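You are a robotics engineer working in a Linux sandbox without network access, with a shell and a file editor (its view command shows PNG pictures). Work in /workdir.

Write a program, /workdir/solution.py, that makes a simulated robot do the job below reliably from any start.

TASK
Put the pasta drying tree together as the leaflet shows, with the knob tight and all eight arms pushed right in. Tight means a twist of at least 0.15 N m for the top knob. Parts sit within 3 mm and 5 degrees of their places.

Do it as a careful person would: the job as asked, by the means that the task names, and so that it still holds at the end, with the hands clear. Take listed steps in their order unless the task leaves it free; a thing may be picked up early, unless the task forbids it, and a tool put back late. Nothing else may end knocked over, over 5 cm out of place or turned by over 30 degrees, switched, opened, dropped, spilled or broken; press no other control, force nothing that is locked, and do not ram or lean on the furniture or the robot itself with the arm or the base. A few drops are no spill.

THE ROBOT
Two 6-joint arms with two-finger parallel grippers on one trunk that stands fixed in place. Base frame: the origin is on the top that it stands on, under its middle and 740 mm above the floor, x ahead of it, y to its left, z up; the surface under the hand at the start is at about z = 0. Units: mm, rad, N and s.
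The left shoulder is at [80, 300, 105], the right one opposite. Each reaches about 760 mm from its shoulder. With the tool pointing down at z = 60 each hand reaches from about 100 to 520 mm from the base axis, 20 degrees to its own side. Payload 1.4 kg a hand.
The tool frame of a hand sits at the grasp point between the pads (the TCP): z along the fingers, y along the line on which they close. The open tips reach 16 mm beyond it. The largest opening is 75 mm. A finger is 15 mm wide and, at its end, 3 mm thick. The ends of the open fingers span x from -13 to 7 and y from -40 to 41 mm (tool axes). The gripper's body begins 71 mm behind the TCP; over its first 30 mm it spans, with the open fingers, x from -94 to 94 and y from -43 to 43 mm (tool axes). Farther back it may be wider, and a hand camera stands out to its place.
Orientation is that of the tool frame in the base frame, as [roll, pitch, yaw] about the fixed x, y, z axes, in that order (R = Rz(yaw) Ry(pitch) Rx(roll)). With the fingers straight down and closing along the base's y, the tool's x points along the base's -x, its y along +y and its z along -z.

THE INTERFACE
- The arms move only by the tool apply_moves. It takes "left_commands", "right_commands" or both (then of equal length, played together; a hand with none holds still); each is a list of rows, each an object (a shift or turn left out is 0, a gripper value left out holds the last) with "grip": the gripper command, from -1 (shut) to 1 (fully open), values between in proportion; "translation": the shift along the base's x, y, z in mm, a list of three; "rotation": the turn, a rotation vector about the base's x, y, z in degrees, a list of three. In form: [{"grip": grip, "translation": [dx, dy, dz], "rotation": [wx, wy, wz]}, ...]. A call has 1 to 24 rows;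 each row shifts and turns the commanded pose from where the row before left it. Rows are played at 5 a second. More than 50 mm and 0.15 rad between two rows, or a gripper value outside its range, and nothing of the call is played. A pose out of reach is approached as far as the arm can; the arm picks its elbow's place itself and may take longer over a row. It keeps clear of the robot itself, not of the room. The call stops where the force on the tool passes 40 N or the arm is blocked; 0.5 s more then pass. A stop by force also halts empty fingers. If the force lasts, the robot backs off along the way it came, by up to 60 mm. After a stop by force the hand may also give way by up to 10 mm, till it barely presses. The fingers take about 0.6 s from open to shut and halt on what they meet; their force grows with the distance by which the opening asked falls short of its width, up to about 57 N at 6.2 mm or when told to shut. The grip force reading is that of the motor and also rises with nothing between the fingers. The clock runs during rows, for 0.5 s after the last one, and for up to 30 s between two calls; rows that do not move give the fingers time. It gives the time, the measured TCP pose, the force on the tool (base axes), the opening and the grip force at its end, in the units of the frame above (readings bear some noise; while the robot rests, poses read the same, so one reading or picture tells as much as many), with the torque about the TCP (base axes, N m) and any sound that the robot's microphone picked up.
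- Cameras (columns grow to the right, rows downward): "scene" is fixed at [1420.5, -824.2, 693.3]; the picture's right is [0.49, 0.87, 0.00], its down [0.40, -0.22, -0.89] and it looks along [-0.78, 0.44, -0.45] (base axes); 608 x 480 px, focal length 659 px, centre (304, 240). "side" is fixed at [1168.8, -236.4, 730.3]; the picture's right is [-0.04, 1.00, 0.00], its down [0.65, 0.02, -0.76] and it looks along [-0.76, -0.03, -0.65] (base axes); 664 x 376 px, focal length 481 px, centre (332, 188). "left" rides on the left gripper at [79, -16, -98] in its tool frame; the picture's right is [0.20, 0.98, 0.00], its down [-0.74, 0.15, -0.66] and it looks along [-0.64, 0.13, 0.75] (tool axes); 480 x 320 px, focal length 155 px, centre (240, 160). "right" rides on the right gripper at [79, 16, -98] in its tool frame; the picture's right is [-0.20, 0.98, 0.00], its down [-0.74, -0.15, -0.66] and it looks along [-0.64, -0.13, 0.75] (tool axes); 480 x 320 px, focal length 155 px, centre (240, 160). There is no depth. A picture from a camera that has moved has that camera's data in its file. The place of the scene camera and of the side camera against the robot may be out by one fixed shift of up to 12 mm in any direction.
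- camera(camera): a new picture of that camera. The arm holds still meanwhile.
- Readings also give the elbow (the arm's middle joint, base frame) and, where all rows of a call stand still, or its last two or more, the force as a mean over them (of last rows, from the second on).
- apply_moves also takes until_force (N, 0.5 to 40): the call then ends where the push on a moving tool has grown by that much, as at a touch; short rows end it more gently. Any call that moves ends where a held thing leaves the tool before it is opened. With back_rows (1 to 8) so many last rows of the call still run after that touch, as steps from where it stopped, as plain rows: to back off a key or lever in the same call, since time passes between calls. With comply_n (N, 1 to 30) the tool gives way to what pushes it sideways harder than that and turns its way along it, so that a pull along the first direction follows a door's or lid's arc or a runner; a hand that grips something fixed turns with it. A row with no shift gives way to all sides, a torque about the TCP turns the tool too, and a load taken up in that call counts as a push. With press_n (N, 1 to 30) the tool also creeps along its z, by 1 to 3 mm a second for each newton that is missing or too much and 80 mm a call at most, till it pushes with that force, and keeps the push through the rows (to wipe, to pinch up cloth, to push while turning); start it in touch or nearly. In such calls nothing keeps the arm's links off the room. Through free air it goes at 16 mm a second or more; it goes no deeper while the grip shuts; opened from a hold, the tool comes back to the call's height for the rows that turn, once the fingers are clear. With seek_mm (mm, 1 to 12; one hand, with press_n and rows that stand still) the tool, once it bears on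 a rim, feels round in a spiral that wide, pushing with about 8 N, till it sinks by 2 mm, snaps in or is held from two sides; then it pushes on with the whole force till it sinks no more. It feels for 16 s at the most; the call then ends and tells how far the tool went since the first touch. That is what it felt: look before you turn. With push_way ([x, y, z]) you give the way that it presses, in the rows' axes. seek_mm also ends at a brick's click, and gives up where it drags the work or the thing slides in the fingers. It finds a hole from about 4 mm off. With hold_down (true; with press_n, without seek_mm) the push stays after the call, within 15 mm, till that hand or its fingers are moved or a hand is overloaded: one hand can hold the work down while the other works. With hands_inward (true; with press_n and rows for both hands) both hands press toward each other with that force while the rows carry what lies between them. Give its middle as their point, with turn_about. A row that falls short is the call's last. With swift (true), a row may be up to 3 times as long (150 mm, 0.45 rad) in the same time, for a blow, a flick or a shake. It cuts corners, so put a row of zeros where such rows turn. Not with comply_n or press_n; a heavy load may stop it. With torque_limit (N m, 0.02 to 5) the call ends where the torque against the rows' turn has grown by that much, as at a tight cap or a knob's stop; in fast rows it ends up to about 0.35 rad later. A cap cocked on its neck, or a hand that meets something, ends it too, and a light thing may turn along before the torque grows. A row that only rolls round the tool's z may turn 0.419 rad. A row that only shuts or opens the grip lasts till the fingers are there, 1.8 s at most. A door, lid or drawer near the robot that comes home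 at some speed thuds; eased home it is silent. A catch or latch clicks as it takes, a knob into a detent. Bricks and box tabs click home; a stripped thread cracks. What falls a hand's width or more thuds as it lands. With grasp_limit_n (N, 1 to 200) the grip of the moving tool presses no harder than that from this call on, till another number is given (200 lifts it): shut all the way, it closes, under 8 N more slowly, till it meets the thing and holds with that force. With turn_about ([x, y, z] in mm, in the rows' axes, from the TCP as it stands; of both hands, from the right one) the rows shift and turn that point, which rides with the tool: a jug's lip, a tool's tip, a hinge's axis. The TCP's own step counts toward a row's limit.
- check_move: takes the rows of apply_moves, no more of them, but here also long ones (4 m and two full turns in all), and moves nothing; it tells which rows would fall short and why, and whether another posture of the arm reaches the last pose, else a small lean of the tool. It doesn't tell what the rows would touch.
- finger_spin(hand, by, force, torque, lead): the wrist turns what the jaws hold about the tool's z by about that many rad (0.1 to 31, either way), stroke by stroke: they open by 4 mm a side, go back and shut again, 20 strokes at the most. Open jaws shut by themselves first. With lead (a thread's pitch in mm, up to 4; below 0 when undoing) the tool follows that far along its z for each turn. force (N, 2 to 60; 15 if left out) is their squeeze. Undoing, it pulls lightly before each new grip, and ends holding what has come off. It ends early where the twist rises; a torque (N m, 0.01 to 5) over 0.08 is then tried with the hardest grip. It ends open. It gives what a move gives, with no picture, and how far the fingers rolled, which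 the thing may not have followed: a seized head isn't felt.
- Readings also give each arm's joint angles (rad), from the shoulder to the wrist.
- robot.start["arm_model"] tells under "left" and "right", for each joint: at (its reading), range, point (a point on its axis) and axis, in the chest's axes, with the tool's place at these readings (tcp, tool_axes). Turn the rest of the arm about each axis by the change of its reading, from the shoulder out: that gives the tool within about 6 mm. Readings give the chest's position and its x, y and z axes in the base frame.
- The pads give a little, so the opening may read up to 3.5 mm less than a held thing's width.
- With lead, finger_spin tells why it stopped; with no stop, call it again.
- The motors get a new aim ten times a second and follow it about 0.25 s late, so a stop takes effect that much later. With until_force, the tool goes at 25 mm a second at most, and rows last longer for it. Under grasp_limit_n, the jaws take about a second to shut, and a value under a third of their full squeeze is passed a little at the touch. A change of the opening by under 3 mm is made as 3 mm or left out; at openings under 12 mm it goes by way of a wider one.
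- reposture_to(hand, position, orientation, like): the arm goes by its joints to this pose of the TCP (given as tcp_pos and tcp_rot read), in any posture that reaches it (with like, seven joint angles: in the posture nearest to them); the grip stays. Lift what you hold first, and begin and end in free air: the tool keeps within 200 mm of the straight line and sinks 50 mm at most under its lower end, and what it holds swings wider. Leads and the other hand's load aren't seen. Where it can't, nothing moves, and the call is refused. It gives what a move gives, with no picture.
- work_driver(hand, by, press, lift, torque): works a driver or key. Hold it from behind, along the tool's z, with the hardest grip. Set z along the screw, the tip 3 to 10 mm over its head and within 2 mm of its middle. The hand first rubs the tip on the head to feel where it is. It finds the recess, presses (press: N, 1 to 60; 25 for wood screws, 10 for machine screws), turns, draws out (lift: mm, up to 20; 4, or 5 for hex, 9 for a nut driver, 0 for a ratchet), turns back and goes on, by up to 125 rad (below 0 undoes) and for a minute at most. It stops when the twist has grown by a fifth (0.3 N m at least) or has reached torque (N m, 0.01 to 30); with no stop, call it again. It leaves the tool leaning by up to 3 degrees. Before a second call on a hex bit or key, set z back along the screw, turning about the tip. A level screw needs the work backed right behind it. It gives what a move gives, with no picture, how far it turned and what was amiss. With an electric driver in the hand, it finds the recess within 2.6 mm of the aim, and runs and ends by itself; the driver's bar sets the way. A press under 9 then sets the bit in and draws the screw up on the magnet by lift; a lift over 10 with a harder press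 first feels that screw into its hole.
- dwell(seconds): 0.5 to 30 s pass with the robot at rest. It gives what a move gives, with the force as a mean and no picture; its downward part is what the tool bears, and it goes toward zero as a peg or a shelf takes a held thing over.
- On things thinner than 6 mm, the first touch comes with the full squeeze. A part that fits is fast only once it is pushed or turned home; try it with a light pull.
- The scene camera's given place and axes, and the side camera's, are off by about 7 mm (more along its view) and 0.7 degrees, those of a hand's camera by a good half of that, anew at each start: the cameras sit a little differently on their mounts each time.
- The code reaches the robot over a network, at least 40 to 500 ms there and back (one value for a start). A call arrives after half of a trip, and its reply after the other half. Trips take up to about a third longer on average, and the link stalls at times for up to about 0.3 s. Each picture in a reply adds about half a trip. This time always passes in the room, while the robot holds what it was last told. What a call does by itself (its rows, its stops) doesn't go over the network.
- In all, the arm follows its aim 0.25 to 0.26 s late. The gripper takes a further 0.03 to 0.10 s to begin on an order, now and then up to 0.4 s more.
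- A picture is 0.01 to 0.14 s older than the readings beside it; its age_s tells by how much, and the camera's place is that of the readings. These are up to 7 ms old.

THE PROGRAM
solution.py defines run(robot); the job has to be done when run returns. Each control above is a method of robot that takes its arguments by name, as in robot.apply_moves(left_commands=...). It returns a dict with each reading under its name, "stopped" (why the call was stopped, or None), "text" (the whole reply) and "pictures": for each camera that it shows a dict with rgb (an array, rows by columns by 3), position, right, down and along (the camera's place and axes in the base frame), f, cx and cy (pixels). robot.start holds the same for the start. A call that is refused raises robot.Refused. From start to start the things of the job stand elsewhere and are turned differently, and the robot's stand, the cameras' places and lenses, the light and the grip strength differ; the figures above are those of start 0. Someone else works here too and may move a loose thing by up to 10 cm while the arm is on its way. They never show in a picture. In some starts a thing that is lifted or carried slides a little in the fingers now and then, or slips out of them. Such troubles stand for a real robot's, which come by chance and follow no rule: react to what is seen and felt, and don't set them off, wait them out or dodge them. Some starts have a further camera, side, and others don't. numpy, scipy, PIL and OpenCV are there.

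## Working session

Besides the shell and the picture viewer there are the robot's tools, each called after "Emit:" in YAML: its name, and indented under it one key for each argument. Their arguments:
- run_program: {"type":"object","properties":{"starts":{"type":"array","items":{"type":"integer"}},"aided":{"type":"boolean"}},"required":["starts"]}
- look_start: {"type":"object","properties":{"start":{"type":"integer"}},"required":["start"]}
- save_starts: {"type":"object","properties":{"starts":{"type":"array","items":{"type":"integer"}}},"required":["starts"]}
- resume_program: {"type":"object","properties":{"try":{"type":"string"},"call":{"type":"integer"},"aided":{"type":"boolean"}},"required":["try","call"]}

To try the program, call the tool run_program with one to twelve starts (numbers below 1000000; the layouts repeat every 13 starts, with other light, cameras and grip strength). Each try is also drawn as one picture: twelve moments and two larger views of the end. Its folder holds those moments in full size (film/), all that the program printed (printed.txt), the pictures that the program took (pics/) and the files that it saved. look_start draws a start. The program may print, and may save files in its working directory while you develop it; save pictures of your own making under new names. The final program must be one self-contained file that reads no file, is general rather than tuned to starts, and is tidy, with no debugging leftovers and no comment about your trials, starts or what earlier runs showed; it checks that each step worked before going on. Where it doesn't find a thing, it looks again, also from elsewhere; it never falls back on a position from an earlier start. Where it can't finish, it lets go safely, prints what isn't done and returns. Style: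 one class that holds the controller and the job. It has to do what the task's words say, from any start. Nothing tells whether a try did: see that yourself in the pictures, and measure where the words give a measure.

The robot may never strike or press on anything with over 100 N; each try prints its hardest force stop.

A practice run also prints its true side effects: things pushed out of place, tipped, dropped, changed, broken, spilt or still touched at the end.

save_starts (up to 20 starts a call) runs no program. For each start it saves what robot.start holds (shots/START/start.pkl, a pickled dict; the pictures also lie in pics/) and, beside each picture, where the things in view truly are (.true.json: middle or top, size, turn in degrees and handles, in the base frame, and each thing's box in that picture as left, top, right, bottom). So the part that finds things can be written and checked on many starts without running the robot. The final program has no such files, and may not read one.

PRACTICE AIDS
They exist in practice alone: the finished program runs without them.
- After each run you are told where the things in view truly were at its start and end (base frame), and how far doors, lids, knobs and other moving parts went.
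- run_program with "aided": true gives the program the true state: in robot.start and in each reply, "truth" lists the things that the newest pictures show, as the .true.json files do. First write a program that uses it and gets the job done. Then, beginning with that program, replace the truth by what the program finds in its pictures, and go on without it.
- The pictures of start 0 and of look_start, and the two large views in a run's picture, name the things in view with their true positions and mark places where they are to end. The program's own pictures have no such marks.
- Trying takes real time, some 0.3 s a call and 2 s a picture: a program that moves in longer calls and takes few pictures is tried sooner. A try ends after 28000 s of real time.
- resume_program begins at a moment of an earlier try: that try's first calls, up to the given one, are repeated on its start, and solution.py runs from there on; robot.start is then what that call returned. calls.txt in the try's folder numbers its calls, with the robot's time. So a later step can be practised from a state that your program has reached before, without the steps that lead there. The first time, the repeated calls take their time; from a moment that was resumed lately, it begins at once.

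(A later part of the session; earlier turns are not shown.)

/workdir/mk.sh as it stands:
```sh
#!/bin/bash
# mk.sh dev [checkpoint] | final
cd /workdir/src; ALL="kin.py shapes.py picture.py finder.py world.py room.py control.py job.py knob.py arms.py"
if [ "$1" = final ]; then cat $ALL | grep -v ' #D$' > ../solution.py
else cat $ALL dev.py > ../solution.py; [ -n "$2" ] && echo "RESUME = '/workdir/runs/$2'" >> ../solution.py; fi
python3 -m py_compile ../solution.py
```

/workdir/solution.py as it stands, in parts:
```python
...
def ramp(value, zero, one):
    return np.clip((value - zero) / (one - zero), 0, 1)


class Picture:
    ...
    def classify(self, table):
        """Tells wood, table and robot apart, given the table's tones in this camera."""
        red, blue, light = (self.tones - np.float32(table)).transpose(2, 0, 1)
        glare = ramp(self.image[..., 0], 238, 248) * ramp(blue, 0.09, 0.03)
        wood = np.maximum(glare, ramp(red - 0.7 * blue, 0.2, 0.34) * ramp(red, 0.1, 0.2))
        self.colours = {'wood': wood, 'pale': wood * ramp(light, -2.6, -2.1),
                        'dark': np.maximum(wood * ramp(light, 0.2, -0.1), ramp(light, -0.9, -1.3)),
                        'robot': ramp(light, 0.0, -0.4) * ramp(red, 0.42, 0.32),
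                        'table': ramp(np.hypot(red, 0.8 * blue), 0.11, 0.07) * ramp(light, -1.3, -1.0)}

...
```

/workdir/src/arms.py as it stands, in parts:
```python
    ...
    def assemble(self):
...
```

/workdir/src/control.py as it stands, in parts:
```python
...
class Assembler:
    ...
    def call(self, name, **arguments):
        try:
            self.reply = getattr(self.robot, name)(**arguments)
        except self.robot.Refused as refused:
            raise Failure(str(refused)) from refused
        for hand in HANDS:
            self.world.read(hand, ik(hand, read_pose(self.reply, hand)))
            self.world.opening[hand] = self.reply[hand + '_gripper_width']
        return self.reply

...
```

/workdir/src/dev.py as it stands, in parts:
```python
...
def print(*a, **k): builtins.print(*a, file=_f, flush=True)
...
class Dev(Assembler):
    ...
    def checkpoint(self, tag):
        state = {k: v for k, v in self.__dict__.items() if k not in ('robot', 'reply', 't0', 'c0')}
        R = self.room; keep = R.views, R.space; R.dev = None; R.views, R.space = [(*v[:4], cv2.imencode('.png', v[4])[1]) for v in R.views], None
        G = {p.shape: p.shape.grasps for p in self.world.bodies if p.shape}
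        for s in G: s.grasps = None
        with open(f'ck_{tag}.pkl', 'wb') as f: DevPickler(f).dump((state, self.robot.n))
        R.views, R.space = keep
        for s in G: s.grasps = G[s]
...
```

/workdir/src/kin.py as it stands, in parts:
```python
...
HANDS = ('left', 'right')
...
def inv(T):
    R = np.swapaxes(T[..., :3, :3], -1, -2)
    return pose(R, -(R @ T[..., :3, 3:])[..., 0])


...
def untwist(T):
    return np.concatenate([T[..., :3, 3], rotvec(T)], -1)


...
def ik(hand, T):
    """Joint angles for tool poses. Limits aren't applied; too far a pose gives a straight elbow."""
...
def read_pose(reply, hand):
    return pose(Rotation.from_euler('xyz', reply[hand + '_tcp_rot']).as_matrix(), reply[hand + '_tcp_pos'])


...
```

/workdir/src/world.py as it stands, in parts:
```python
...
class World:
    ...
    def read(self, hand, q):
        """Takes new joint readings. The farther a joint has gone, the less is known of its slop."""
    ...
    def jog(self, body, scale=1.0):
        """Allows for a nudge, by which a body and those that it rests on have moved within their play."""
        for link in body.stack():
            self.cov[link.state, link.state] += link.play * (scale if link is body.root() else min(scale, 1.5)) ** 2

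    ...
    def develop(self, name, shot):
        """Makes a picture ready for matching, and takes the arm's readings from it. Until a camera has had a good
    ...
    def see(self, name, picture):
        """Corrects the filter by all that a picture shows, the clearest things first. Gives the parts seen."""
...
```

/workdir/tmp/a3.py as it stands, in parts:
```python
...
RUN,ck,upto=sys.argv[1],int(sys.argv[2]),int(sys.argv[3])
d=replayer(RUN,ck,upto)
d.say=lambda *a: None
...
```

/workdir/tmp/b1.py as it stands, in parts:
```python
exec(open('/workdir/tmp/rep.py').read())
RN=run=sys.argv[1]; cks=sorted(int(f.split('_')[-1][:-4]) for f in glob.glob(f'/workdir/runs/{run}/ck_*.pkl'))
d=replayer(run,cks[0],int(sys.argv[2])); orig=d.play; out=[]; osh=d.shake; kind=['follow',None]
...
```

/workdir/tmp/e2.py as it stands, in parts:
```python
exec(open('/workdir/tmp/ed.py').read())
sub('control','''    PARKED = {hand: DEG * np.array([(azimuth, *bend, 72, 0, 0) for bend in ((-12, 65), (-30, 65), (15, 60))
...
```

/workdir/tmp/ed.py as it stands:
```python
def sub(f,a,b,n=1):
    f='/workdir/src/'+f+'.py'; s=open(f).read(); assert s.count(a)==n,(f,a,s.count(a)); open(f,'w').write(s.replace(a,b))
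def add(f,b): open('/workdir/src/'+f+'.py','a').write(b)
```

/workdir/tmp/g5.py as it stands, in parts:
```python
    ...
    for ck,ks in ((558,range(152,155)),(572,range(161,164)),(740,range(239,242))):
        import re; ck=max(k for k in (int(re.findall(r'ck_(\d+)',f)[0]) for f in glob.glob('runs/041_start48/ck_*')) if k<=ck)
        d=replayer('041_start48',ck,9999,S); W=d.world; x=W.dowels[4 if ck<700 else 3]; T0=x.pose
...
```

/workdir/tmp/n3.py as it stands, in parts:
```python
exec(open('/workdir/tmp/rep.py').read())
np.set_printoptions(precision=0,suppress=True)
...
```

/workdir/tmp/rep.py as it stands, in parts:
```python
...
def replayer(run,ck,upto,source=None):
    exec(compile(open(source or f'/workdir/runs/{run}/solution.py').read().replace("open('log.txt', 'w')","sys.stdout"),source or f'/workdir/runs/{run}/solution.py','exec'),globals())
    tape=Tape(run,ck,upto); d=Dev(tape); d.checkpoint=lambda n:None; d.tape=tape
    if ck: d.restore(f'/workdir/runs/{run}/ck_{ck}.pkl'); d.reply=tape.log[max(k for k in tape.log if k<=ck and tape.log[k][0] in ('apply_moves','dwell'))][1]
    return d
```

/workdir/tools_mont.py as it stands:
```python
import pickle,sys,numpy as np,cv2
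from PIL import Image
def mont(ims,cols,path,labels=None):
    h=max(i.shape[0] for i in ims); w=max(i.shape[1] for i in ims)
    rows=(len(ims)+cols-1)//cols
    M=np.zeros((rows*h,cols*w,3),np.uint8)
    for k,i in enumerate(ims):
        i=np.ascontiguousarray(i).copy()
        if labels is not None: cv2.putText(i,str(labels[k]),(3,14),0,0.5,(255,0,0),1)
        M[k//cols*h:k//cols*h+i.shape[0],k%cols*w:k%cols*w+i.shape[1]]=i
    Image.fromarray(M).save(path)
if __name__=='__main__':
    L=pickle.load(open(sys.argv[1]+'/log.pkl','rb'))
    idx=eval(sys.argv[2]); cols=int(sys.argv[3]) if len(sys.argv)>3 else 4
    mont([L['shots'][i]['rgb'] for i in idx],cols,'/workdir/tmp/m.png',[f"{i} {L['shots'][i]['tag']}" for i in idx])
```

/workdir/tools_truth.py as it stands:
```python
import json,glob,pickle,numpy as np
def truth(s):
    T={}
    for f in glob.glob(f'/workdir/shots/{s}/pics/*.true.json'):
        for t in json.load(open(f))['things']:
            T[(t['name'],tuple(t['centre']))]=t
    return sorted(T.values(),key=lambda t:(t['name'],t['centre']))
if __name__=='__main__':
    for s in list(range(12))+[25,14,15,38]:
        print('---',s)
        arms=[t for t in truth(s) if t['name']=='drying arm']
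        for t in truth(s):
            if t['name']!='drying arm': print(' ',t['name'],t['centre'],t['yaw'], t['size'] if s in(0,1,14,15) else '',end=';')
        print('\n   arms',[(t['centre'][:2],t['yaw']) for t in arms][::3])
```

View /workdir/tmp/m.png

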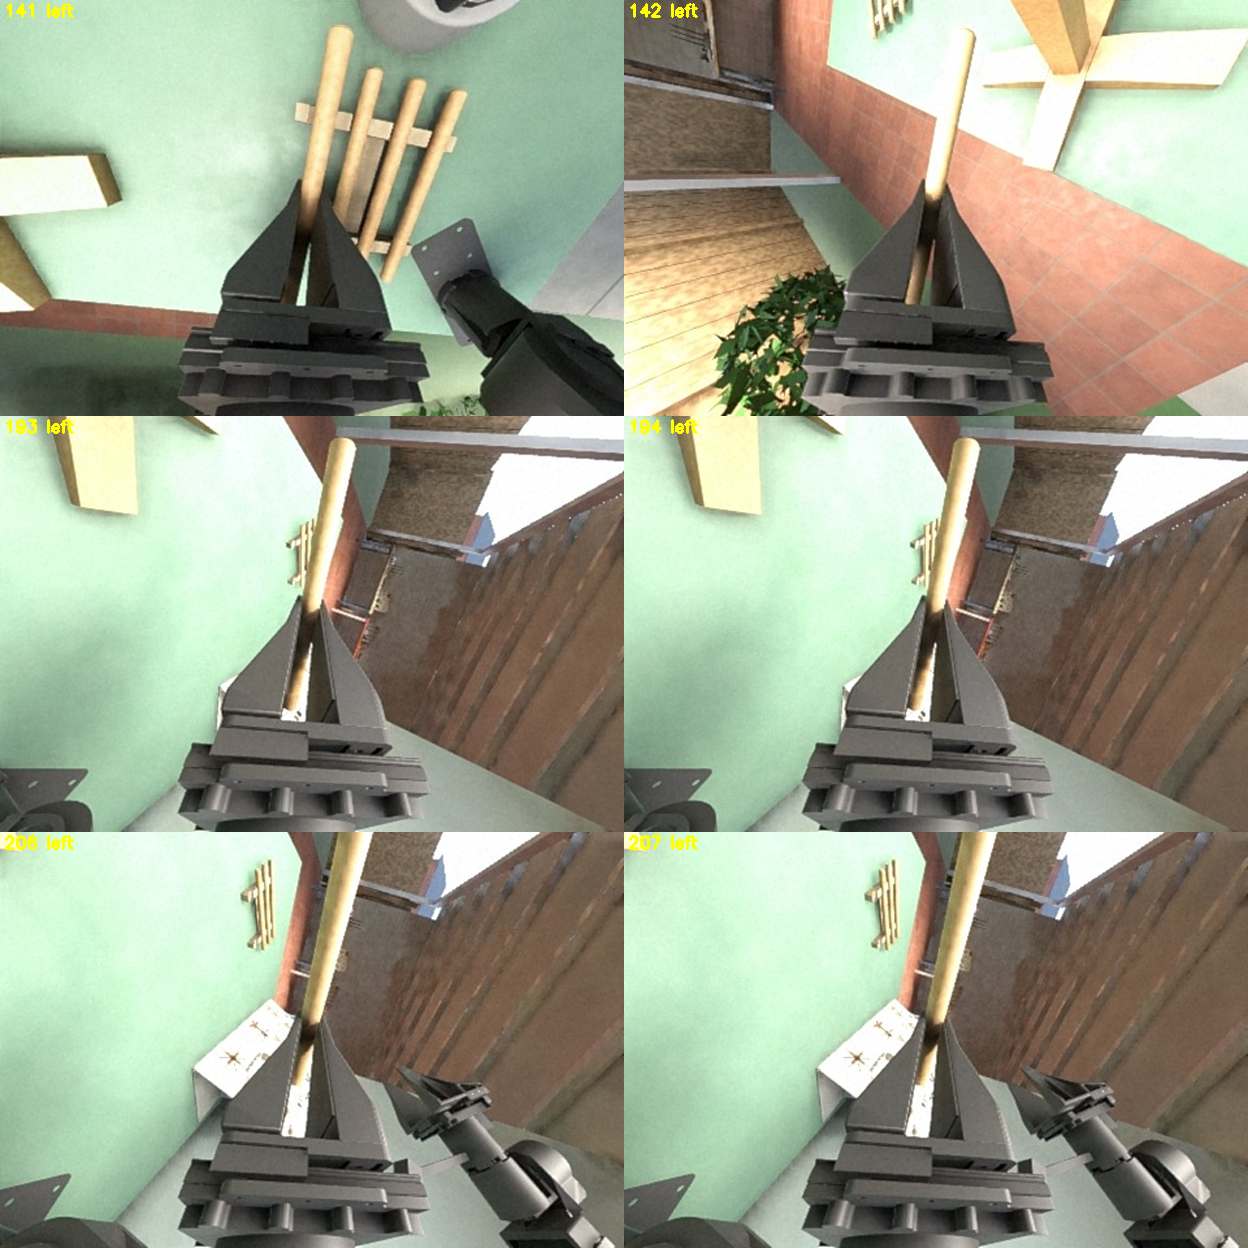

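```bash
cd /workdir && ls runs/042_start53/ck_* | tr '\n' ' '; cat > tmp/o2.py <<'E'
exec(open('/workdir/tmp/rep.py').read())
import re
def shots(d,ks):
    t=d.tape
    for k in ks:
        s=t.shots[sorted(t.shots)[k-1]]; n=s['n']; r=t.log[max(j for j in t.log if j<n and t.log[j][0]=='apply_moves')][1]
        for h in HANDS: d.world.read(h,ik(h,read_pose(r,h))); d.world.opening[h]=r[h+'_gripper_width']
        yield s['cam'],d.world.develop(s['cam'],dict(s,rgb=cv2.imread(t.files[k-1])[...,::-1].copy()))
run='042_start53'
ims=[]
for upto,ks in ((597,range(142,145)),(708,range(193,197)),(741,range(206,209))):
    ck=max(k for k in (int(re.findall(r'ck_(\d+)',f)[0]) for f in glob.glob(f'runs/{run}/ck_*')) if k<=upto)
    d=replayer(run,ck,upto); d.say=lambda *a:None
    try: d.assemble()
    except Stop as e: pass
    d.checkpoint=lambda n:None
    import os; os.chdir('tmp'); Dev.checkpoint(d,'o2_%d'%upto); os.chdir('..')
    W=d.world; x=d.held['left']; T0=x.pose
    for (c,p),sc in zip(shots(d,ks),(0.5,5,12,0)):
        W.jog(x,sc); W.see(c,p); print(upto,c,W.fits.get(x),untwist(inv(T0)@x.pose)*U)
        if sc==0.5: ims.append(np.hstack([p.image[...,::-1],np.dstack([p.colours['pale']*255]*3)]))
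cv2.imwrite('tmp/m.png',np.vstack(ims)); print(W.table_tones)
E
./py tmp/o2.py 2>&1 | tail -20
```

```text
runs/042_start53/ck_1016.pkl runs/042_start53/ck_1067.pkl runs/042_start53/ck_1124.pkl runs/042_start53/ck_1145.pkl runs/042_start53/ck_121.pkl runs/042_start53/ck_1351.pkl runs/042_start53/ck_1357.pkl runs/042_start53/ck_1425.pkl runs/042_start53/ck_167.pkl runs/042_start53/ck_203.pkl runs/042_start53/ck_240.pkl runs/042_start53/ck_276.pkl runs/042_start53/ck_32.pkl runs/042_start53/ck_329.pkl runs/042_start53/ck_48.pkl runs/042_start53/ck_58.pkl runs/042_start53/ck_585.pkl runs/042_start53/ck_601.pkl runs/042_start53/ck_647.pkl runs/042_start53/ck_692.pkl runs/042_start53/ck_712.pkl runs/042_start53/ck_744.pkl runs/042_start53/ck_820.pkl runs/042_start53/ck_860.pkl runs/042_start53/ck_882.pkl runs/042_start53/ck_934.pkl Traceback (most recent call last):
  File "/workdir/tmp/o2.py", line 17, in <module>
    import os; os.chdir('tmp'); Dev.checkpoint(d,'o2_%d'%upto); os.chdir('..')
                                ~~~~~~~~~~~~~~^^^^^^^^^^^^^^^^
  File "/workdir/runs/042_start53/solution.py", line 2641, in checkpoint
    with open(f'ck_{tag}.pkl', 'wb') as f: DevPickler(f).dump((state, self.robot.n))
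                                           ~~~~~~~~~~~~~~~~~~^^^^^^^^^^^^^^^^^^^^^^^
_pickle.PicklingError: Can't pickle <function <lambda> at 0x7f22f4d00220>: attribute lookup <lambda> on __main__ failed
```

View /workdir/tmp/m.png

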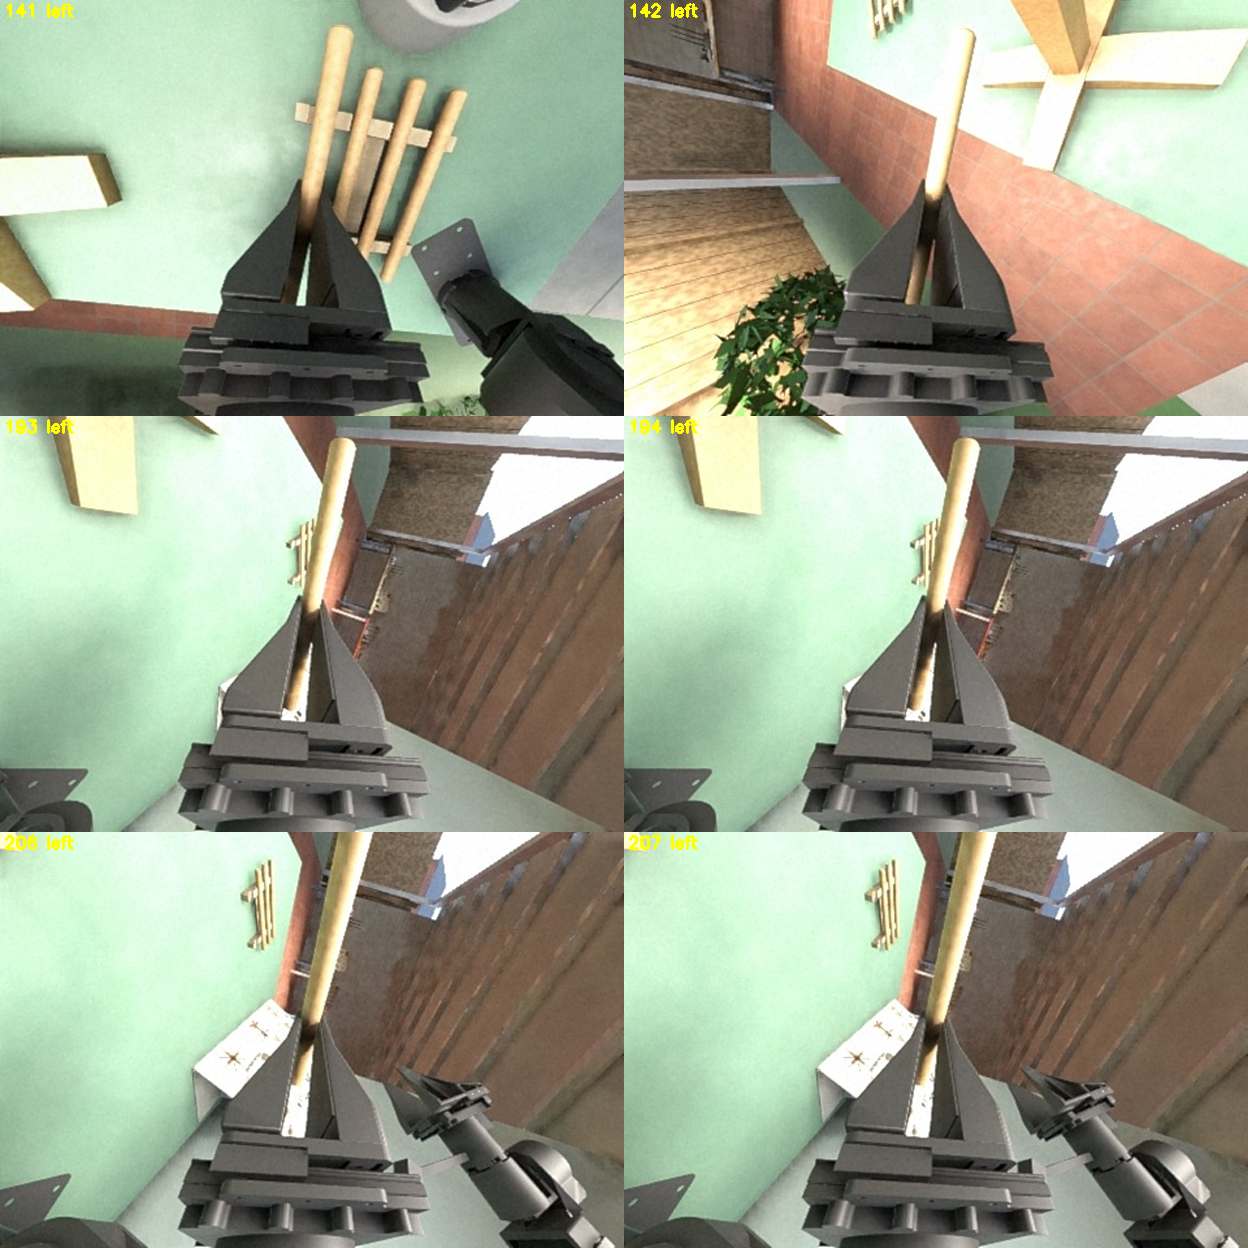

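```bash
cd /workdir && sed -i 's/^    d.checkpoint=lambda n:None$/    del d.checkpoint, d.say; tape=d.tape; del d.tape/; s/os.chdir(\x27..\x27)$/os.chdir(\x27..\x27); d.tape=tape/' tmp/o2.py && ./py tmp/o2.py 2>&1 | tail -20
```

```text
597 left (0.51, 255) [ 0.   -0.03 -0.03  0.02  0.01  0.  ]
597 left (0.47, 196) [ 0.01 -0.09 -0.06  0.04  0.01  0.  ]
597 left (0.41, 106) [ 0.01 -0.14 -0.08  0.05  0.02  0.  ]
Traceback (most recent call last):
  File "/workdir/tmp/o2.py", line 12, in <module>
    ck=max(k for k in (int(re.findall(r'ck_(\d+)',f)[0]) for f in glob.glob(f'runs/{run}/ck_*')) if k<=upto)
ValueError: max() iterable argument is empty
```

```bash
cd /workdir && sed -i "s/run='042_start53'/RUN='042_start53'/; s/runs\/{run}\/ck/runs\/{RUN}\/ck/; s/replayer(run,/replayer(RUN,/" tmp/o2.py && ./py tmp/o2.py 2>&1 | tail -20
```

```text
597 left (0.51, 255) [ 0.   -0.03 -0.03  0.02  0.01  0.  ]
597 left (0.47, 196) [ 0.01 -0.09 -0.06  0.04  0.01  0.  ]
597 left (0.41, 106) [ 0.01 -0.14 -0.08  0.05  0.02  0.  ]
708 left (0.41, 275) [ 0.   -0.18  0.07 -0.04  0.    0.  ]
708 left (0.45, 211) [ 0.01 -0.2   0.06 -0.05  0.01  0.  ]
708 left (0.69, 223) [ -0.73 -31.47  -5.2  -28.39  -4.08  -1.5 ]
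708 left (0.65, 222) [ -0.56 -34.51  -7.84 -30.52  -4.24  -1.68]
741 left (0.69, 263) [-0.05 -0.12 -0.03  0.03 -0.01 -0.03]
741 left (0.76, 256) [ 1.39  5.23 -4.11  9.19  1.4   2.13]
741 left (0.72, 300) [  1.69   3.46 -14.86  17.39   2.09   2.78]
[ WARN:0@37.843] global loadsave.cpp:1063 imwrite_ Unsupported depth image for selected encoder is fallbacked to CV_8U.
{'scene': (7922, array([-0.17, -0.19,  5.35], dtype=float32)), 'side': (6267, array([-0.2 , -0.19,  5.38], dtype=float32)), 'right': (21518, array([-0.12, -0.15,  5.29], dtype=float32)), 'left': (18159, array([-0.19, -0.16,  5.39], dtype=float32))}
```

View /workdir/tmp/m.png

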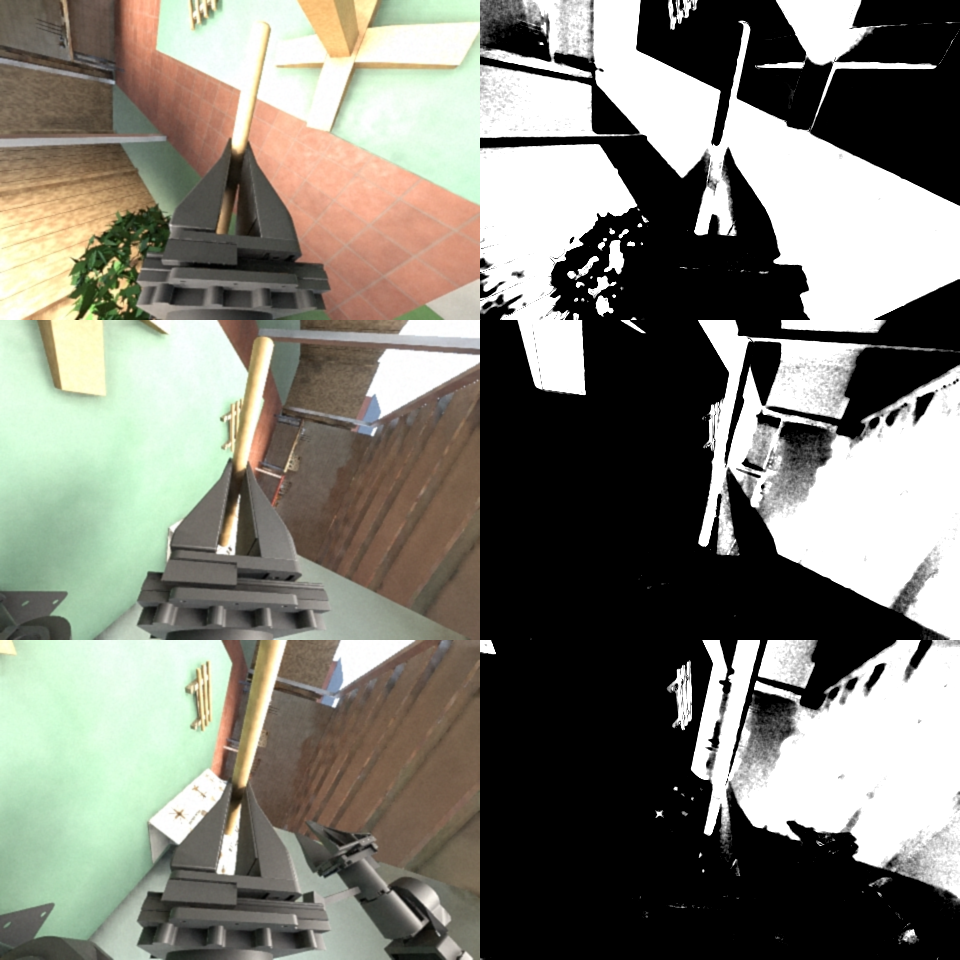

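```bash
cd /workdir && grep -n "colours\[" src/*.py | grep -v "^src/x\|lab" | cut -c1-170; cat > tmp/e3.py <<'E'
exec(open('/workdir/tmp/ed.py').read())
sub('picture','''        """Tells wood, table and robot apart, given the table's tones in this camera."""
''','''        """Tells wood, table and robot apart, given the table's tones in this camera. What is burnt out to white may
        be pale wood."""
''')
sub('picture','''        glare = ramp(self.image[..., 0], 238, 248) * ramp(blue, 0.09, 0.03)
        wood = np.maximum(glare, ramp(red - 0.7 * blue, 0.2, 0.34) * ramp(red, 0.1, 0.2))
        self.colours = {'wood': wood, 'pale': wood * ramp(light, -2.6, -2.1),
''','''        burnt = ramp(self.image[..., 0], 238, 248)
        wood = np.maximum(burnt * ramp(blue, 0.09, 0.03), ramp(red - 0.7 * blue, 0.2, 0.34) * ramp(red, 0.1, 0.2))
        self.colours = {'wood': wood, 'pale': np.maximum(burnt, wood * ramp(light, -2.6, -2.1)),
''')
E
./py tmp/e3.py; ./mk.sh dev; sed -i "s/replayer(RUN,ck,upto)/replayer(RUN,ck,upto,'\/workdir\/solution.py')/" tmp/o2.py; ./py tmp/o2.py 2>&1 | tail -20; sed -n 250,275p runs/042_start53/log.txt | cut -c1-200; cat src/finder.py
```

```text
src/finder.py:45:        wood = cv2.morphologyEx(np.uint8(picture.colours['wood'] > 0.5), cv2.MORPH_CLOSE, np.ones((2, 2)))
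src/finder.py:53:            table = ring & (picture.colours['table'] > 0.5)
src/finder.py:106:        wood = colours[colour] * over * (0.35 + 0.65 * stray)
src/finder.py:107:        edge = picture.edges.max(0) * cv2.dilate(colours[colour] * over, np.ones((3, 3)))
src/finder.py:108:        return np.float32(np.dstack([wood - 2 * colours['table'] * stray, cv2.GaussianBlur(edge, (0, 0), 1)]))
src/picture.py:117:        colour = picture.sample(picture.colours[self.shape.colour], shifted - 1.5 * normals * self.outer[some, None])
src/picture.py:139:        colour = picture.sample(picture.colours[self.shape.colour], inner).max(0)
src/room.py:40:        table = picture.colours['table'] > 0.5
src/room.py:41:        other = (~table & (picture.colours['wood'] < 0.5)).astype(np.uint8)
src/room.py:43:        drawn = cv2.morphologyEx(broad & (picture.colours['robot'] < 0.5), cv2.MORPH_CLOSE, np.ones((21, 21)))
597 left (0.71, 262) [-0.18  0.18  0.81  0.08  0.01 -0.04]
597 left (0.84, 269) [ -0.13 -13.06  -5.69  -3.28  -0.4   -0.09]
597 left (0.9, 261) [  0.5  -20.21  -6.32   1.04  -0.11   0.47]
Traceback (most recent call last):
  File "/workdir/tmp/o2.py", line 18, in <module>
    W=d.world; x=d.held['left']; T0=x.pose
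                                    ^^^^^^
AttributeError: 'NoneType' object has no attribute 'pose'
[728 #202 t=1525] TAKE left dowel [  0.    12.    25.    69.29  69.29 -69.29] [ -31.36   -0.6   130.38   50.21   -0.   -102.55]
[731 #203 t=1530] hover [-0.16 -0.08 -0.01  0.   -0.    0.1 ] [0.34 0.54 0.62 0.15 0.25 0.14]
[734 #204 t=1534] at grasp [-1.1  -2.86 -1.18  1.14  0.07 -0.37]
[738 #205 t=1544] lifted 10.9 [-1.08  0.06  1.03 -0.02 -3.6   0.19] [0.27 0.8  1.09 1.   0.27 0.52]
[744 #208 t=1557] PLANT left ('pale hub', 0) ['left'] [ -8.69  49.26 -35.18] [-84.11  38.18  63.99  28.09 -66.91  56.06]
[744 #208 t=1557] FAILURE the tree has moved
[744 #208 t=1557] STEP push in arm 3 3
[750 #209 t=1568]    event scene nudged dowel (0.05, 134) (0.95, 136) [-0.97 15.1   1.69  3.63 -0.24 -0.84]
[757 #216 t=1568] SEARCH lower foot [ 400. -100.    0.] False
[758 #217 t=1568]    event scene found lower foot 0.86 True [474.89 -33.47 164.82]
[769 #222 t=1592] PLANT left ('pale hub', 0) ['left', 'right'] [ -8.64   1.99 -28.34] [-54.06 -19.36 139.49 -15.93  18.22  98.98]
[779 #224 t=1612]    event right nudged dowel (0.6, 457) (0.86, 481) [ 0.01 -2.55 -4.65  3.1  -0.58 -0.1 ]
[779 #224 t=1612]   centred 6.1
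[786 #226 t=1629]    event right nudged dowel (0.28, 477) (0.82, 498) [-0.12 -5.34 -5.61  3.63  1.82  0.62]
[786 #226 t=1629]   centred 7.1
[791 #228 t=1645]    event right nudged dowel (0.4, 508) (0.86, 520) [-0.13 -3.16 -3.11  3.1   2.13  1.1 ]
[791 #228 t=1645]   centred 8.1
[794 #230 t=1651]   pushed [-1.82 -1.1  -4.19] 
[794 #230 t=1651]    given 6.7
[797 #231 t=1659]    event left nudged upper foot (0.19, 263) (0.99, 253) [ 0.4   8.56 -0.08  0.03  0.01  4.1 ]
[798 #232 t=1659]   pushed [  0.58 -12.49   2.37] 
[798 #232 t=1659]    given 6.9
[803 #233 t=1666]    event left nudged upper foot (0.12, 256) (0.99, 271) [ 1.77  9.04 -0.09  0.02  0.02  6.12]
[804 #234 t=1666]   pushed [ 1.98 -7.36  4.98] 
[804 #234 t=1666]    given 8.8
[810 #236 t=1674]    event right nudged dowel (0.29, 518) (0.81, 489) [ 0.67 -6.88 -2.25  5.01 -0.14  0.76]


# ---------------------------------------------------------------- finding things that lie on the table

def hull(pixels):
    return cv2.convexHull(np.float32(pixels))


def centroid(polygon):
    moments = cv2.moments(polygon)
    return np.array([moments['m10'], moments['m01']]) / max(moments['m00'], 1e-6)


def overlap(a, b):
    """The share of their union that two convex polygons have in common."""
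    common = cv2.intersectConvexConvex(a, b)[0]
    return common / (cv2.contourArea(a) + cv2.contourArea(b) - common)


class Finder:
    """Tells what the patches of wood in one picture are, and how they lie."""

    ANYWHERE = sigmas((40, 40, 0.3), (0.2, 0.2, 5))

    def __init__(self, picture, camera, doubt, hidden):
        """doubt is the covariance of the camera's pose; hidden tells which points in its frame are covered."""
        self.picture, self.camera, self.doubt, self.hidden = picture, camera, doubt, hidden

    def ground(self, pixels, height):
        rays = (pixels - self.picture.centre) / self.picture.f @ self.camera[:3, :2].T + self.camera[:3, 2]
        return self.camera[:3, 3] + rays * (self.camera[2, 3] - height) / np.maximum(-rays[..., 2:], 1e-3)

    def silhouette(self, shape, X):
        return hull(self.picture.project(apply(X, shape.corners)))

    def patches(self, known):
        """The outlines and colours of the patches of wood on the table, less the known (shape, pose) pairs."""
        picture = self.picture
        taken = np.zeros(picture.size[::-1], np.uint8)
        for shape, T in known:
            X = inv(self.camera) @ T
            if apply(X, shape.corners)[:, 2].min() > 5:
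                cv2.fillConvexPoly(taken, np.int32(self.silhouette(shape, X).round()), 1)
        taken = cv2.dilate(taken, np.ones((5, 5))) > 0
        wood = cv2.morphologyEx(np.uint8(picture.colours['wood'] > 0.5), cv2.MORPH_CLOSE, np.ones((2, 2)))
        count, labels, boxes, centres = cv2.connectedComponentsWithStats(np.uint8((wood > 0) & ~taken))
        for label in range(1, count):
            far = norm(self.ground(centres[label], 15) - self.camera[:3, 3])
            if boxes[label, 4] < max(45, (18 * picture.f / far) ** 2) or far > 5 * picture.f:
                continue
            patch = np.uint8(labels == label)
            ring = (cv2.dilate(patch, np.ones((11, 11))) > cv2.dilate(patch, np.ones((5, 5)))) & ~taken
            table = ring & (picture.colours['table'] > 0.5)
            if table.sum() > 0.4 * ring.sum():
                light = picture.tones[..., 2]
                yield hull(np.argwhere(patch)[:, ::-1]), np.percentile(light[patch > 0], 80) - np.median(light[table])

    def guesses(self, outline, shape, rest):
        """The two poses in which a shape that rests this way would cover a patch best: (overlap, pose)."""
        centre, back, middle = centroid(outline), inv(self.camera), apply(rest, shape.middle)
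        corners = cv2.boxPoints(cv2.minAreaRect(np.float32(self.ground(outline[:, 0], 15)[:, :2])))
        yaws = rz(np.arctan2(*(corners[1] - corners[0])[::-1]) + circle(24))
        fits = []
        for T in moved(yaws @ moved(rest, -middle), self.ground(centre, middle[2])):
            drawn = self.silhouette(shape, back @ T)
            if 0.4 < cv2.contourArea(drawn) / (cv2.contourArea(outline) + 1) < 2.2:
                aside = centre - centroid(drawn)
                fits.append((overlap(np.float32(drawn + aside), outline),
                             moved(T, self.ground(centre + aside, middle[2]) - self.ground(centre, middle[2]))))
        return sorted(fits, key=lambda fit: -fit[0])[:2]

    def leeway(self, shape, T):
        """How far a guessed pose may be off, as a covariance in the shape's frame."""
        middle = apply(T, shape.middle)
        sight = middle - self.camera[:3, 3]
        level, view = inv(T) @ pose(p=middle), adjoint(inv(T))
        cov = view @ self.doubt @ view.T + scatter(self.ANYWHERE, level)
        across = np.linalg.svd(sight[None])[2][1:] @ adjoint(inv(level))[:3]
        noise = (1.5 + 1.5 * norm(sight) / self.picture.f) ** 2 * np.eye(2)
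        return cov - cov @ across.T @ np.linalg.solve(across @ cov @ across.T + noise, across @ cov)

    def identify(self, outline, tone, kinds, rng):
        """Which of the named shapes a patch is: (name, guessed pose, fit); None unless one is clearly the best."""
        guesses = [(cover, name, i, T) for name, shape in kinds.items()
                   if (tone < -0.2 if shape.colour == 'dark' else tone > -0.35)
                   for i, rest in enumerate(shape.rests) for cover, T in self.guesses(outline, shape, rest)]
        enough = max([0.55] + [guess[0] - 0.17 for guess in guesses])
        scores, verdicts = {None: 0.67}, {}
        for cover, name, i, T in guesses:
            shape = kinds[name]
            fit = cover > enough and match(self.picture, shape, inv(self.camera) @ T, self.leeway(shape, T),
                                           self.hidden, rng)
            if fit:
                score = fit[1] - 0.5 * (1 - overlap(self.silhouette(shape, fit[0]), outline)) + 0.04 * (i == 0)
                if score > scores.get((name, i), 0):
                    scores[name, i], verdicts[name, i] = score, (name, T, fit)
        best, *others = sorted(scores, key=scores.get, reverse=True)
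        self.scores = scores #D
        return verdicts[best] if best and scores[best] - scores[others[0]] > 0.05 else None

    def signs(self, colour, inside_table):
        """For each pixel: how much it speaks for a stray part of a colour, and how well it lies on the edge of one."""
        picture, colours = self.picture, self.picture.colours
        stray = cv2.dilate(np.uint8(picture.covered(self.hidden, 2)), np.ones((3, 3))) == 0
        over = inside_table(picture.on_plane(self.camera)) > 20
        wood = colours[colour] * over * (0.35 + 0.65 * stray)
        edge = picture.edges.max(0) * cv2.dilate(colours[colour] * over, np.ones((3, 3)))
        return np.float32(np.dstack([wood - 2 * colours['table'] * stray, cv2.GaussianBlur(edge, (0, 0), 1)]))

    def read(self, signs, points):
        """The signs at which rows of points show."""
        seen = apply(inv(self.camera), points)
        pixels = self.picture.project(seen)
        shown = self.picture.inside(pixels) & (seen[..., 2] > 20)
        return self.picture.sample(signs, pixels.clip(-1, 1000)) * shown[..., None]


class Litter:
    """What several pictures show of a stray part near a place, where it may lean on others in any attitude."""

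    CELL, CELLS = 3.0, (160, 160, 38)

    def __init__(self, shape, finders, place, inside_table, scene, rng):
        self.shape, self.finders, self.rng = shape, finders, rng
        self.corner = place * [1, 1, 0] - [240, 240, 6]
        self.inner, self.rims = shape.probes(rng)
        spreads = np.sqrt(np.mean(self.rims ** 2, 0))
        self.reach = np.r_[np.sqrt(np.maximum(spreads / 12, 1)), 1 / np.sqrt(spreads @ spreads - spreads ** 2)]
        signs = [finder.signs(shape.colour, inside_table) for finder in finders]
        self.wood, self.edges = np.zeros((2,) + self.CELLS, np.float32)
        for i in range(self.CELLS[0]):
            slab = self.corner + self.CELL * (np.indices((1,) + self.CELLS[1:])[:, 0].transpose(1, 2, 0) + i * EX)
            mean = np.mean([finder.read(some, slab) for finder, some in zip(finders, signs)], 0)
            mean[slab[..., 2] < -1] = -2, 0
            for other, T in scene:
                near = norm(slab - apply(T, other.middle)) < other.radius
                near[near] = other.contains(apply(inv(T), slab[near]), -1.5)
                mean[near] = -2, 0
            self.wood[i], self.edges[i] = mean.transpose(2, 0, 1)

    def mean(self, field, points, poses):
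        cells = np.moveaxis((carry(poses, points) - self.corner) / self.CELL, -1, 0)
        return ndimage.map_coordinates(field, cells, order=1, mode='nearest').mean(-1)

    def fill(self, poses):
        """How well the part fills the stray wood, with its middle at these poses."""
        return self.mean(self.wood, np.vstack([self.inner, self.rims[:40]]), poses)

    def score(self, poses):
        return self.fill(poses) + 1.5 * self.mean(self.edges, self.rims, poses)

    def fullest(self, poses, count):
        fills = np.concatenate([self.fill(some) for some in np.array_split(poses, 10)])
        return poses[np.argsort(-fills)[:count]]

    def climb(self, poses, steps):
        """Betters the poses by random steps of these sizes; gives them with the best first."""
        for step in steps:
            moves = np.vstack([np.zeros(6), step * self.reach * self.rng.standard_normal((50, 6))])
            trials = poses[:, None] @ twist(moves)
            poses = trials[np.arange(len(poses)), self.score(trials).argmax(1)]
        return poses[np.argsort(-self.score(poses))]

    def guesses(self):
        """Likely poses of the part's middle."""
        full = self.corner + self.CELL * np.argwhere(self.wood > 0.4)
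        if not len(full):
            return []
        seeds = pose(Rotation.random(20000, self.rng).as_matrix(), self.rng.choice(full, 20000))
        poses = self.climb(self.fullest(seeds, 60), np.geomspace(9, 1.5, 12))
        turned = (poses[:20:4, None] @ pose(Rotation.create_group('O').as_matrix())).reshape(-1, 4, 4)
        return self.climb(np.vstack([poses[:20], self.fullest(turned, 60)]), np.geomspace(6, 0.6, 16))[:36:3]

    def judge(self, guess):
        """Draws a guess onto the edges in all the pictures. Gives its merit, which is 0 if it fails, and its pose."""
        centred = shift(*-self.shape.middle)
        cov = scatter(sigmas(2 * self.reach[:3], np.minimum(1.5 * self.reach[3:] / DEG, 6)), inv(centred))
        T, fill = guess @ centred, self.fill(guess)
        fits = [fit for finder in self.finders
                if (fit := match(finder.picture, self.shape, inv(finder.camera) @ T, cov, finder.hidden, self.rng))]
        if len(fits) < 2 or fill < 0.25:
            return 0, T
        share = np.average([fit[1] for fit in fits], weights=[fit[4] for fit in fits])
        x = np.linalg.solve(sum(fit[2] for fit in fits) + np.linalg.inv(cov), sum(fit[3] for fit in fits))
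        RUMMAGED.append((share, fill, T @ twist(x))) #D
        return (share + 0.5 * fill) * (share > 0.65), T @ twist(x)

    def find(self, rivals=()):
        """The pose in which the part lies; None if there is none that is clearly better than some rival poses."""
        enough = 0.1 + max((self.judge(T @ shift(*self.shape.middle))[0] for T in rivals), default=0)
        merit, T = max(map(self.judge, self.guesses()), key=lambda verdict: verdict[0], default=(0, None))
        return T if merit > enough else None
RUMMAGED = [] #D
```

```bash
cd /workdir; cat tools_dev.py; grep -n "lifted\|PLANT \|centred" runs/042_start56/log.txt | sed -n 20,40p | cut -c1-170
```

```text
import pickle,time,sys
import numpy as np
U=np.array([1,1,1,57.3,57.3,57.3])
for _f in ('kin','shapes','picture','finder','world','room'): exec(compile(open(f'/workdir/src/{_f}.py').read(),f'/workdir/src/{_f}.py','exec'))
from tools_mont import mont
from tools_truth import truth
np.set_printoptions(precision=2,suppress=True,linewidth=200)
NAMES={'lower cross foot':'lower foot','upper cross foot':'upper foot','pasta tree post':'post','pale hub':'pale hub','dark hub':'dark hub','spacer collar':'collar','top knob':'knob','drying arm':'dowel'}
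def true_pose(t):
    c=np.array(t['centre']);R=rz(t['yaw']*DEG)
    if t['name']=='pasta tree post': R=R@rx(-np.pi/2); return moved(R,c-150*R[:3,2])
    if t['name']=='drying arm': return moved(R@rx(np.pi/2),c)
    return moved(R,[c[0],c[1],0])
def overlay(W,name,pic,rgb,k=2,seen=()):
    im=cv2.resize(np.asarray(rgb),None,fx=k,fy=k,interpolation=cv2.INTER_CUBIC); back=inv(W.place(W.cameras[name]))
    for p in W.parts:
        if not len(p.shape.edges): continue
        X=back@W.place(p); o=Outline(pic,p.shape,X,W.screen(name,[p]))
        if len(o.points):
            for u in o.at(X)[0]: cv2.circle(im,tuple(np.round((u+.5)*k-.5).astype(int)),1,(0,0,255) if p in seen else (255,0,0),-1)
    return im
def load(run):
    d=pickle.load(open(f'/workdir/runs/{run}/log.pkl','rb'))
    for s in d['shots']: s['rgb']=cv2.imdecode(s['rgb'],1)
    return d
def replay(W,s):
    for h in HANDS: W.read(h,s['joints'][h]); W.opening[h]=s['opening'][h]
    return W.develop(s['cam'],s)
def showmap(R,T=()):
    im=np.zeros(R.CELLS+(3,),np.uint8); im[R.table>-5]=(60,140,60); h=R.heights; im[h>0]=np.clip(np.stack([80+h*.6,h*.3,h*.3],-1),0,255)[h>0]
    im=cv2.resize(im,None,fx=2,fy=2,interpolation=cv2.INTER_NEAREST)
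    for t in T:
        c=(np.array(t['centre'][:2])-R.CORNER[:2])/5
        if t['name']=='leaflet': cv2.polylines(im,[np.int32((apply(rz(t['yaw']*DEG),[(210,96,0),(-210,96,0),(-210,-96,0),(210,-96,0)])[:,:2]/5+c)[:,::-1])],True,(255,255,255))
        else: cv2.circle(im,(int(c[1]),int(c[0])),3,(255,255,0),-1)
    return im[::-1,::-1]
def errors(W,T0):
    """position error of each part against the truth"""
    out=[]
    for t in T0:
        n=NAMES.get(t['name'])
        if not n: continue
        P=true_pose(t); c=[p for p in W.parts if p.name==n]
        if not c: out.append((n,None,None)); continue
        p=min(c,key=lambda p:norm(apply(W.place(p),p.shape.middle)-t['centre']))
        out.append((n,norm(apply(W.place(p),p.shape.middle)-apply(P,p.shape.middle)),(gap(W.place(p)@p.shape.symmetries,P)[1].min()/DEG) if n not in('collar','knob','dowel') else np.arccos(min(1,abs(W.place(p)[:3,2]@P[:3,2])))/DEG))
    return out
211:[573 #158 t=1343] lifted 11.3 [-0.69 -0.34 -1.84  0.04  0.93 -0.06] [0.31 0.89 0.47 0.86 0.29 0.53]
212:[581 #161 t=1357] PLANT left ('pale hub', 3) ['left', 'right'] [  3.95  -7.91 -35.46] [-36.05  37.55  54.74  44.46  46.12 -52.1 ]
216:[598 #168 t=1392] PLANT left ('pale hub', 1) ['left', 'right'] [ -9.21   5.91 -30.61] [-73.01 -16.39 135.92 -13.4   19.3   95.44]
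217:[605 #170 t=1413]   centred 7.1
218:[610 #172 t=1430]   centred 2.7
219:[615 #174 t=1447]   centred 1.3
237:[653 #189 t=1531] lifted 11.0 [-1.6   0.08 -1.11 -0.01 -1.06  0.03] [0.22 0.66 0.37 0.53 0.21 0.53]
238:[659 #192 t=1542] PLANT right ('pale hub', 0) ['right', 'left'] [  2.46  -0.99 -28.45] [ 70.83   1.2   92.    54.27  35.17 -33.33]
239:[667 #194 t=1553]   centred 1.1
257:[709 #209 t=1627] lifted 11.0 [-1.37 -0.07 -2.73 -0.   -0.3  -0.11] [0.23 0.64 0.37 0.51 0.23 0.53]
258:[715 #212 t=1637] PLANT right ('pale hub', 3) ['right', 'left'] [  0.26   2.41 -28.98] [  4.12   2.94  99.6   41.38 -53.79  32.89]
259:[727 #214 t=1658]   centred 0.2
275:[764 #227 t=1727] lifted 11.3 [-0.33 -0.15  0.27  0.03  0.76  0.02] [0.3  1.09 0.46 1.21 0.3  0.53]
277:[769 #230 t=1740] PLANT right ('pale hub', 2) ['right', 'left'] [  2.84  -4.55 -31.97] [-12.01 -41.41 128.75  53.03 -36.45  79.47]
278:[776 #232 t=1761]   centred 2.3
279:[780 #234 t=1773]   centred 1.9
280:[785 #236 t=1790]   centred 1.1
296:[817 #249 t=1863] lifted 11.0 [ 0.72 -0.45 -0.85  0.08 -1.09  0.17] [0.29 0.83 0.46 1.01 0.29 0.53]
297:[822 #252 t=1873] PLANT left ('dark hub', 3) ['left', 'right'] [ -4.05  -0.69 -33.44] [-35.91  10.13  73.91  53.05  18.54 -81.  ]
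298:[831 #254 t=1889]   centred 1.2
319:[874 #269 t=1966] lifted 11.0 [ 0.49 -0.32 -0.83  0.04 -0.3   0.09] [0.25 0.82 0.38 0.88 0.27 0.53]
```

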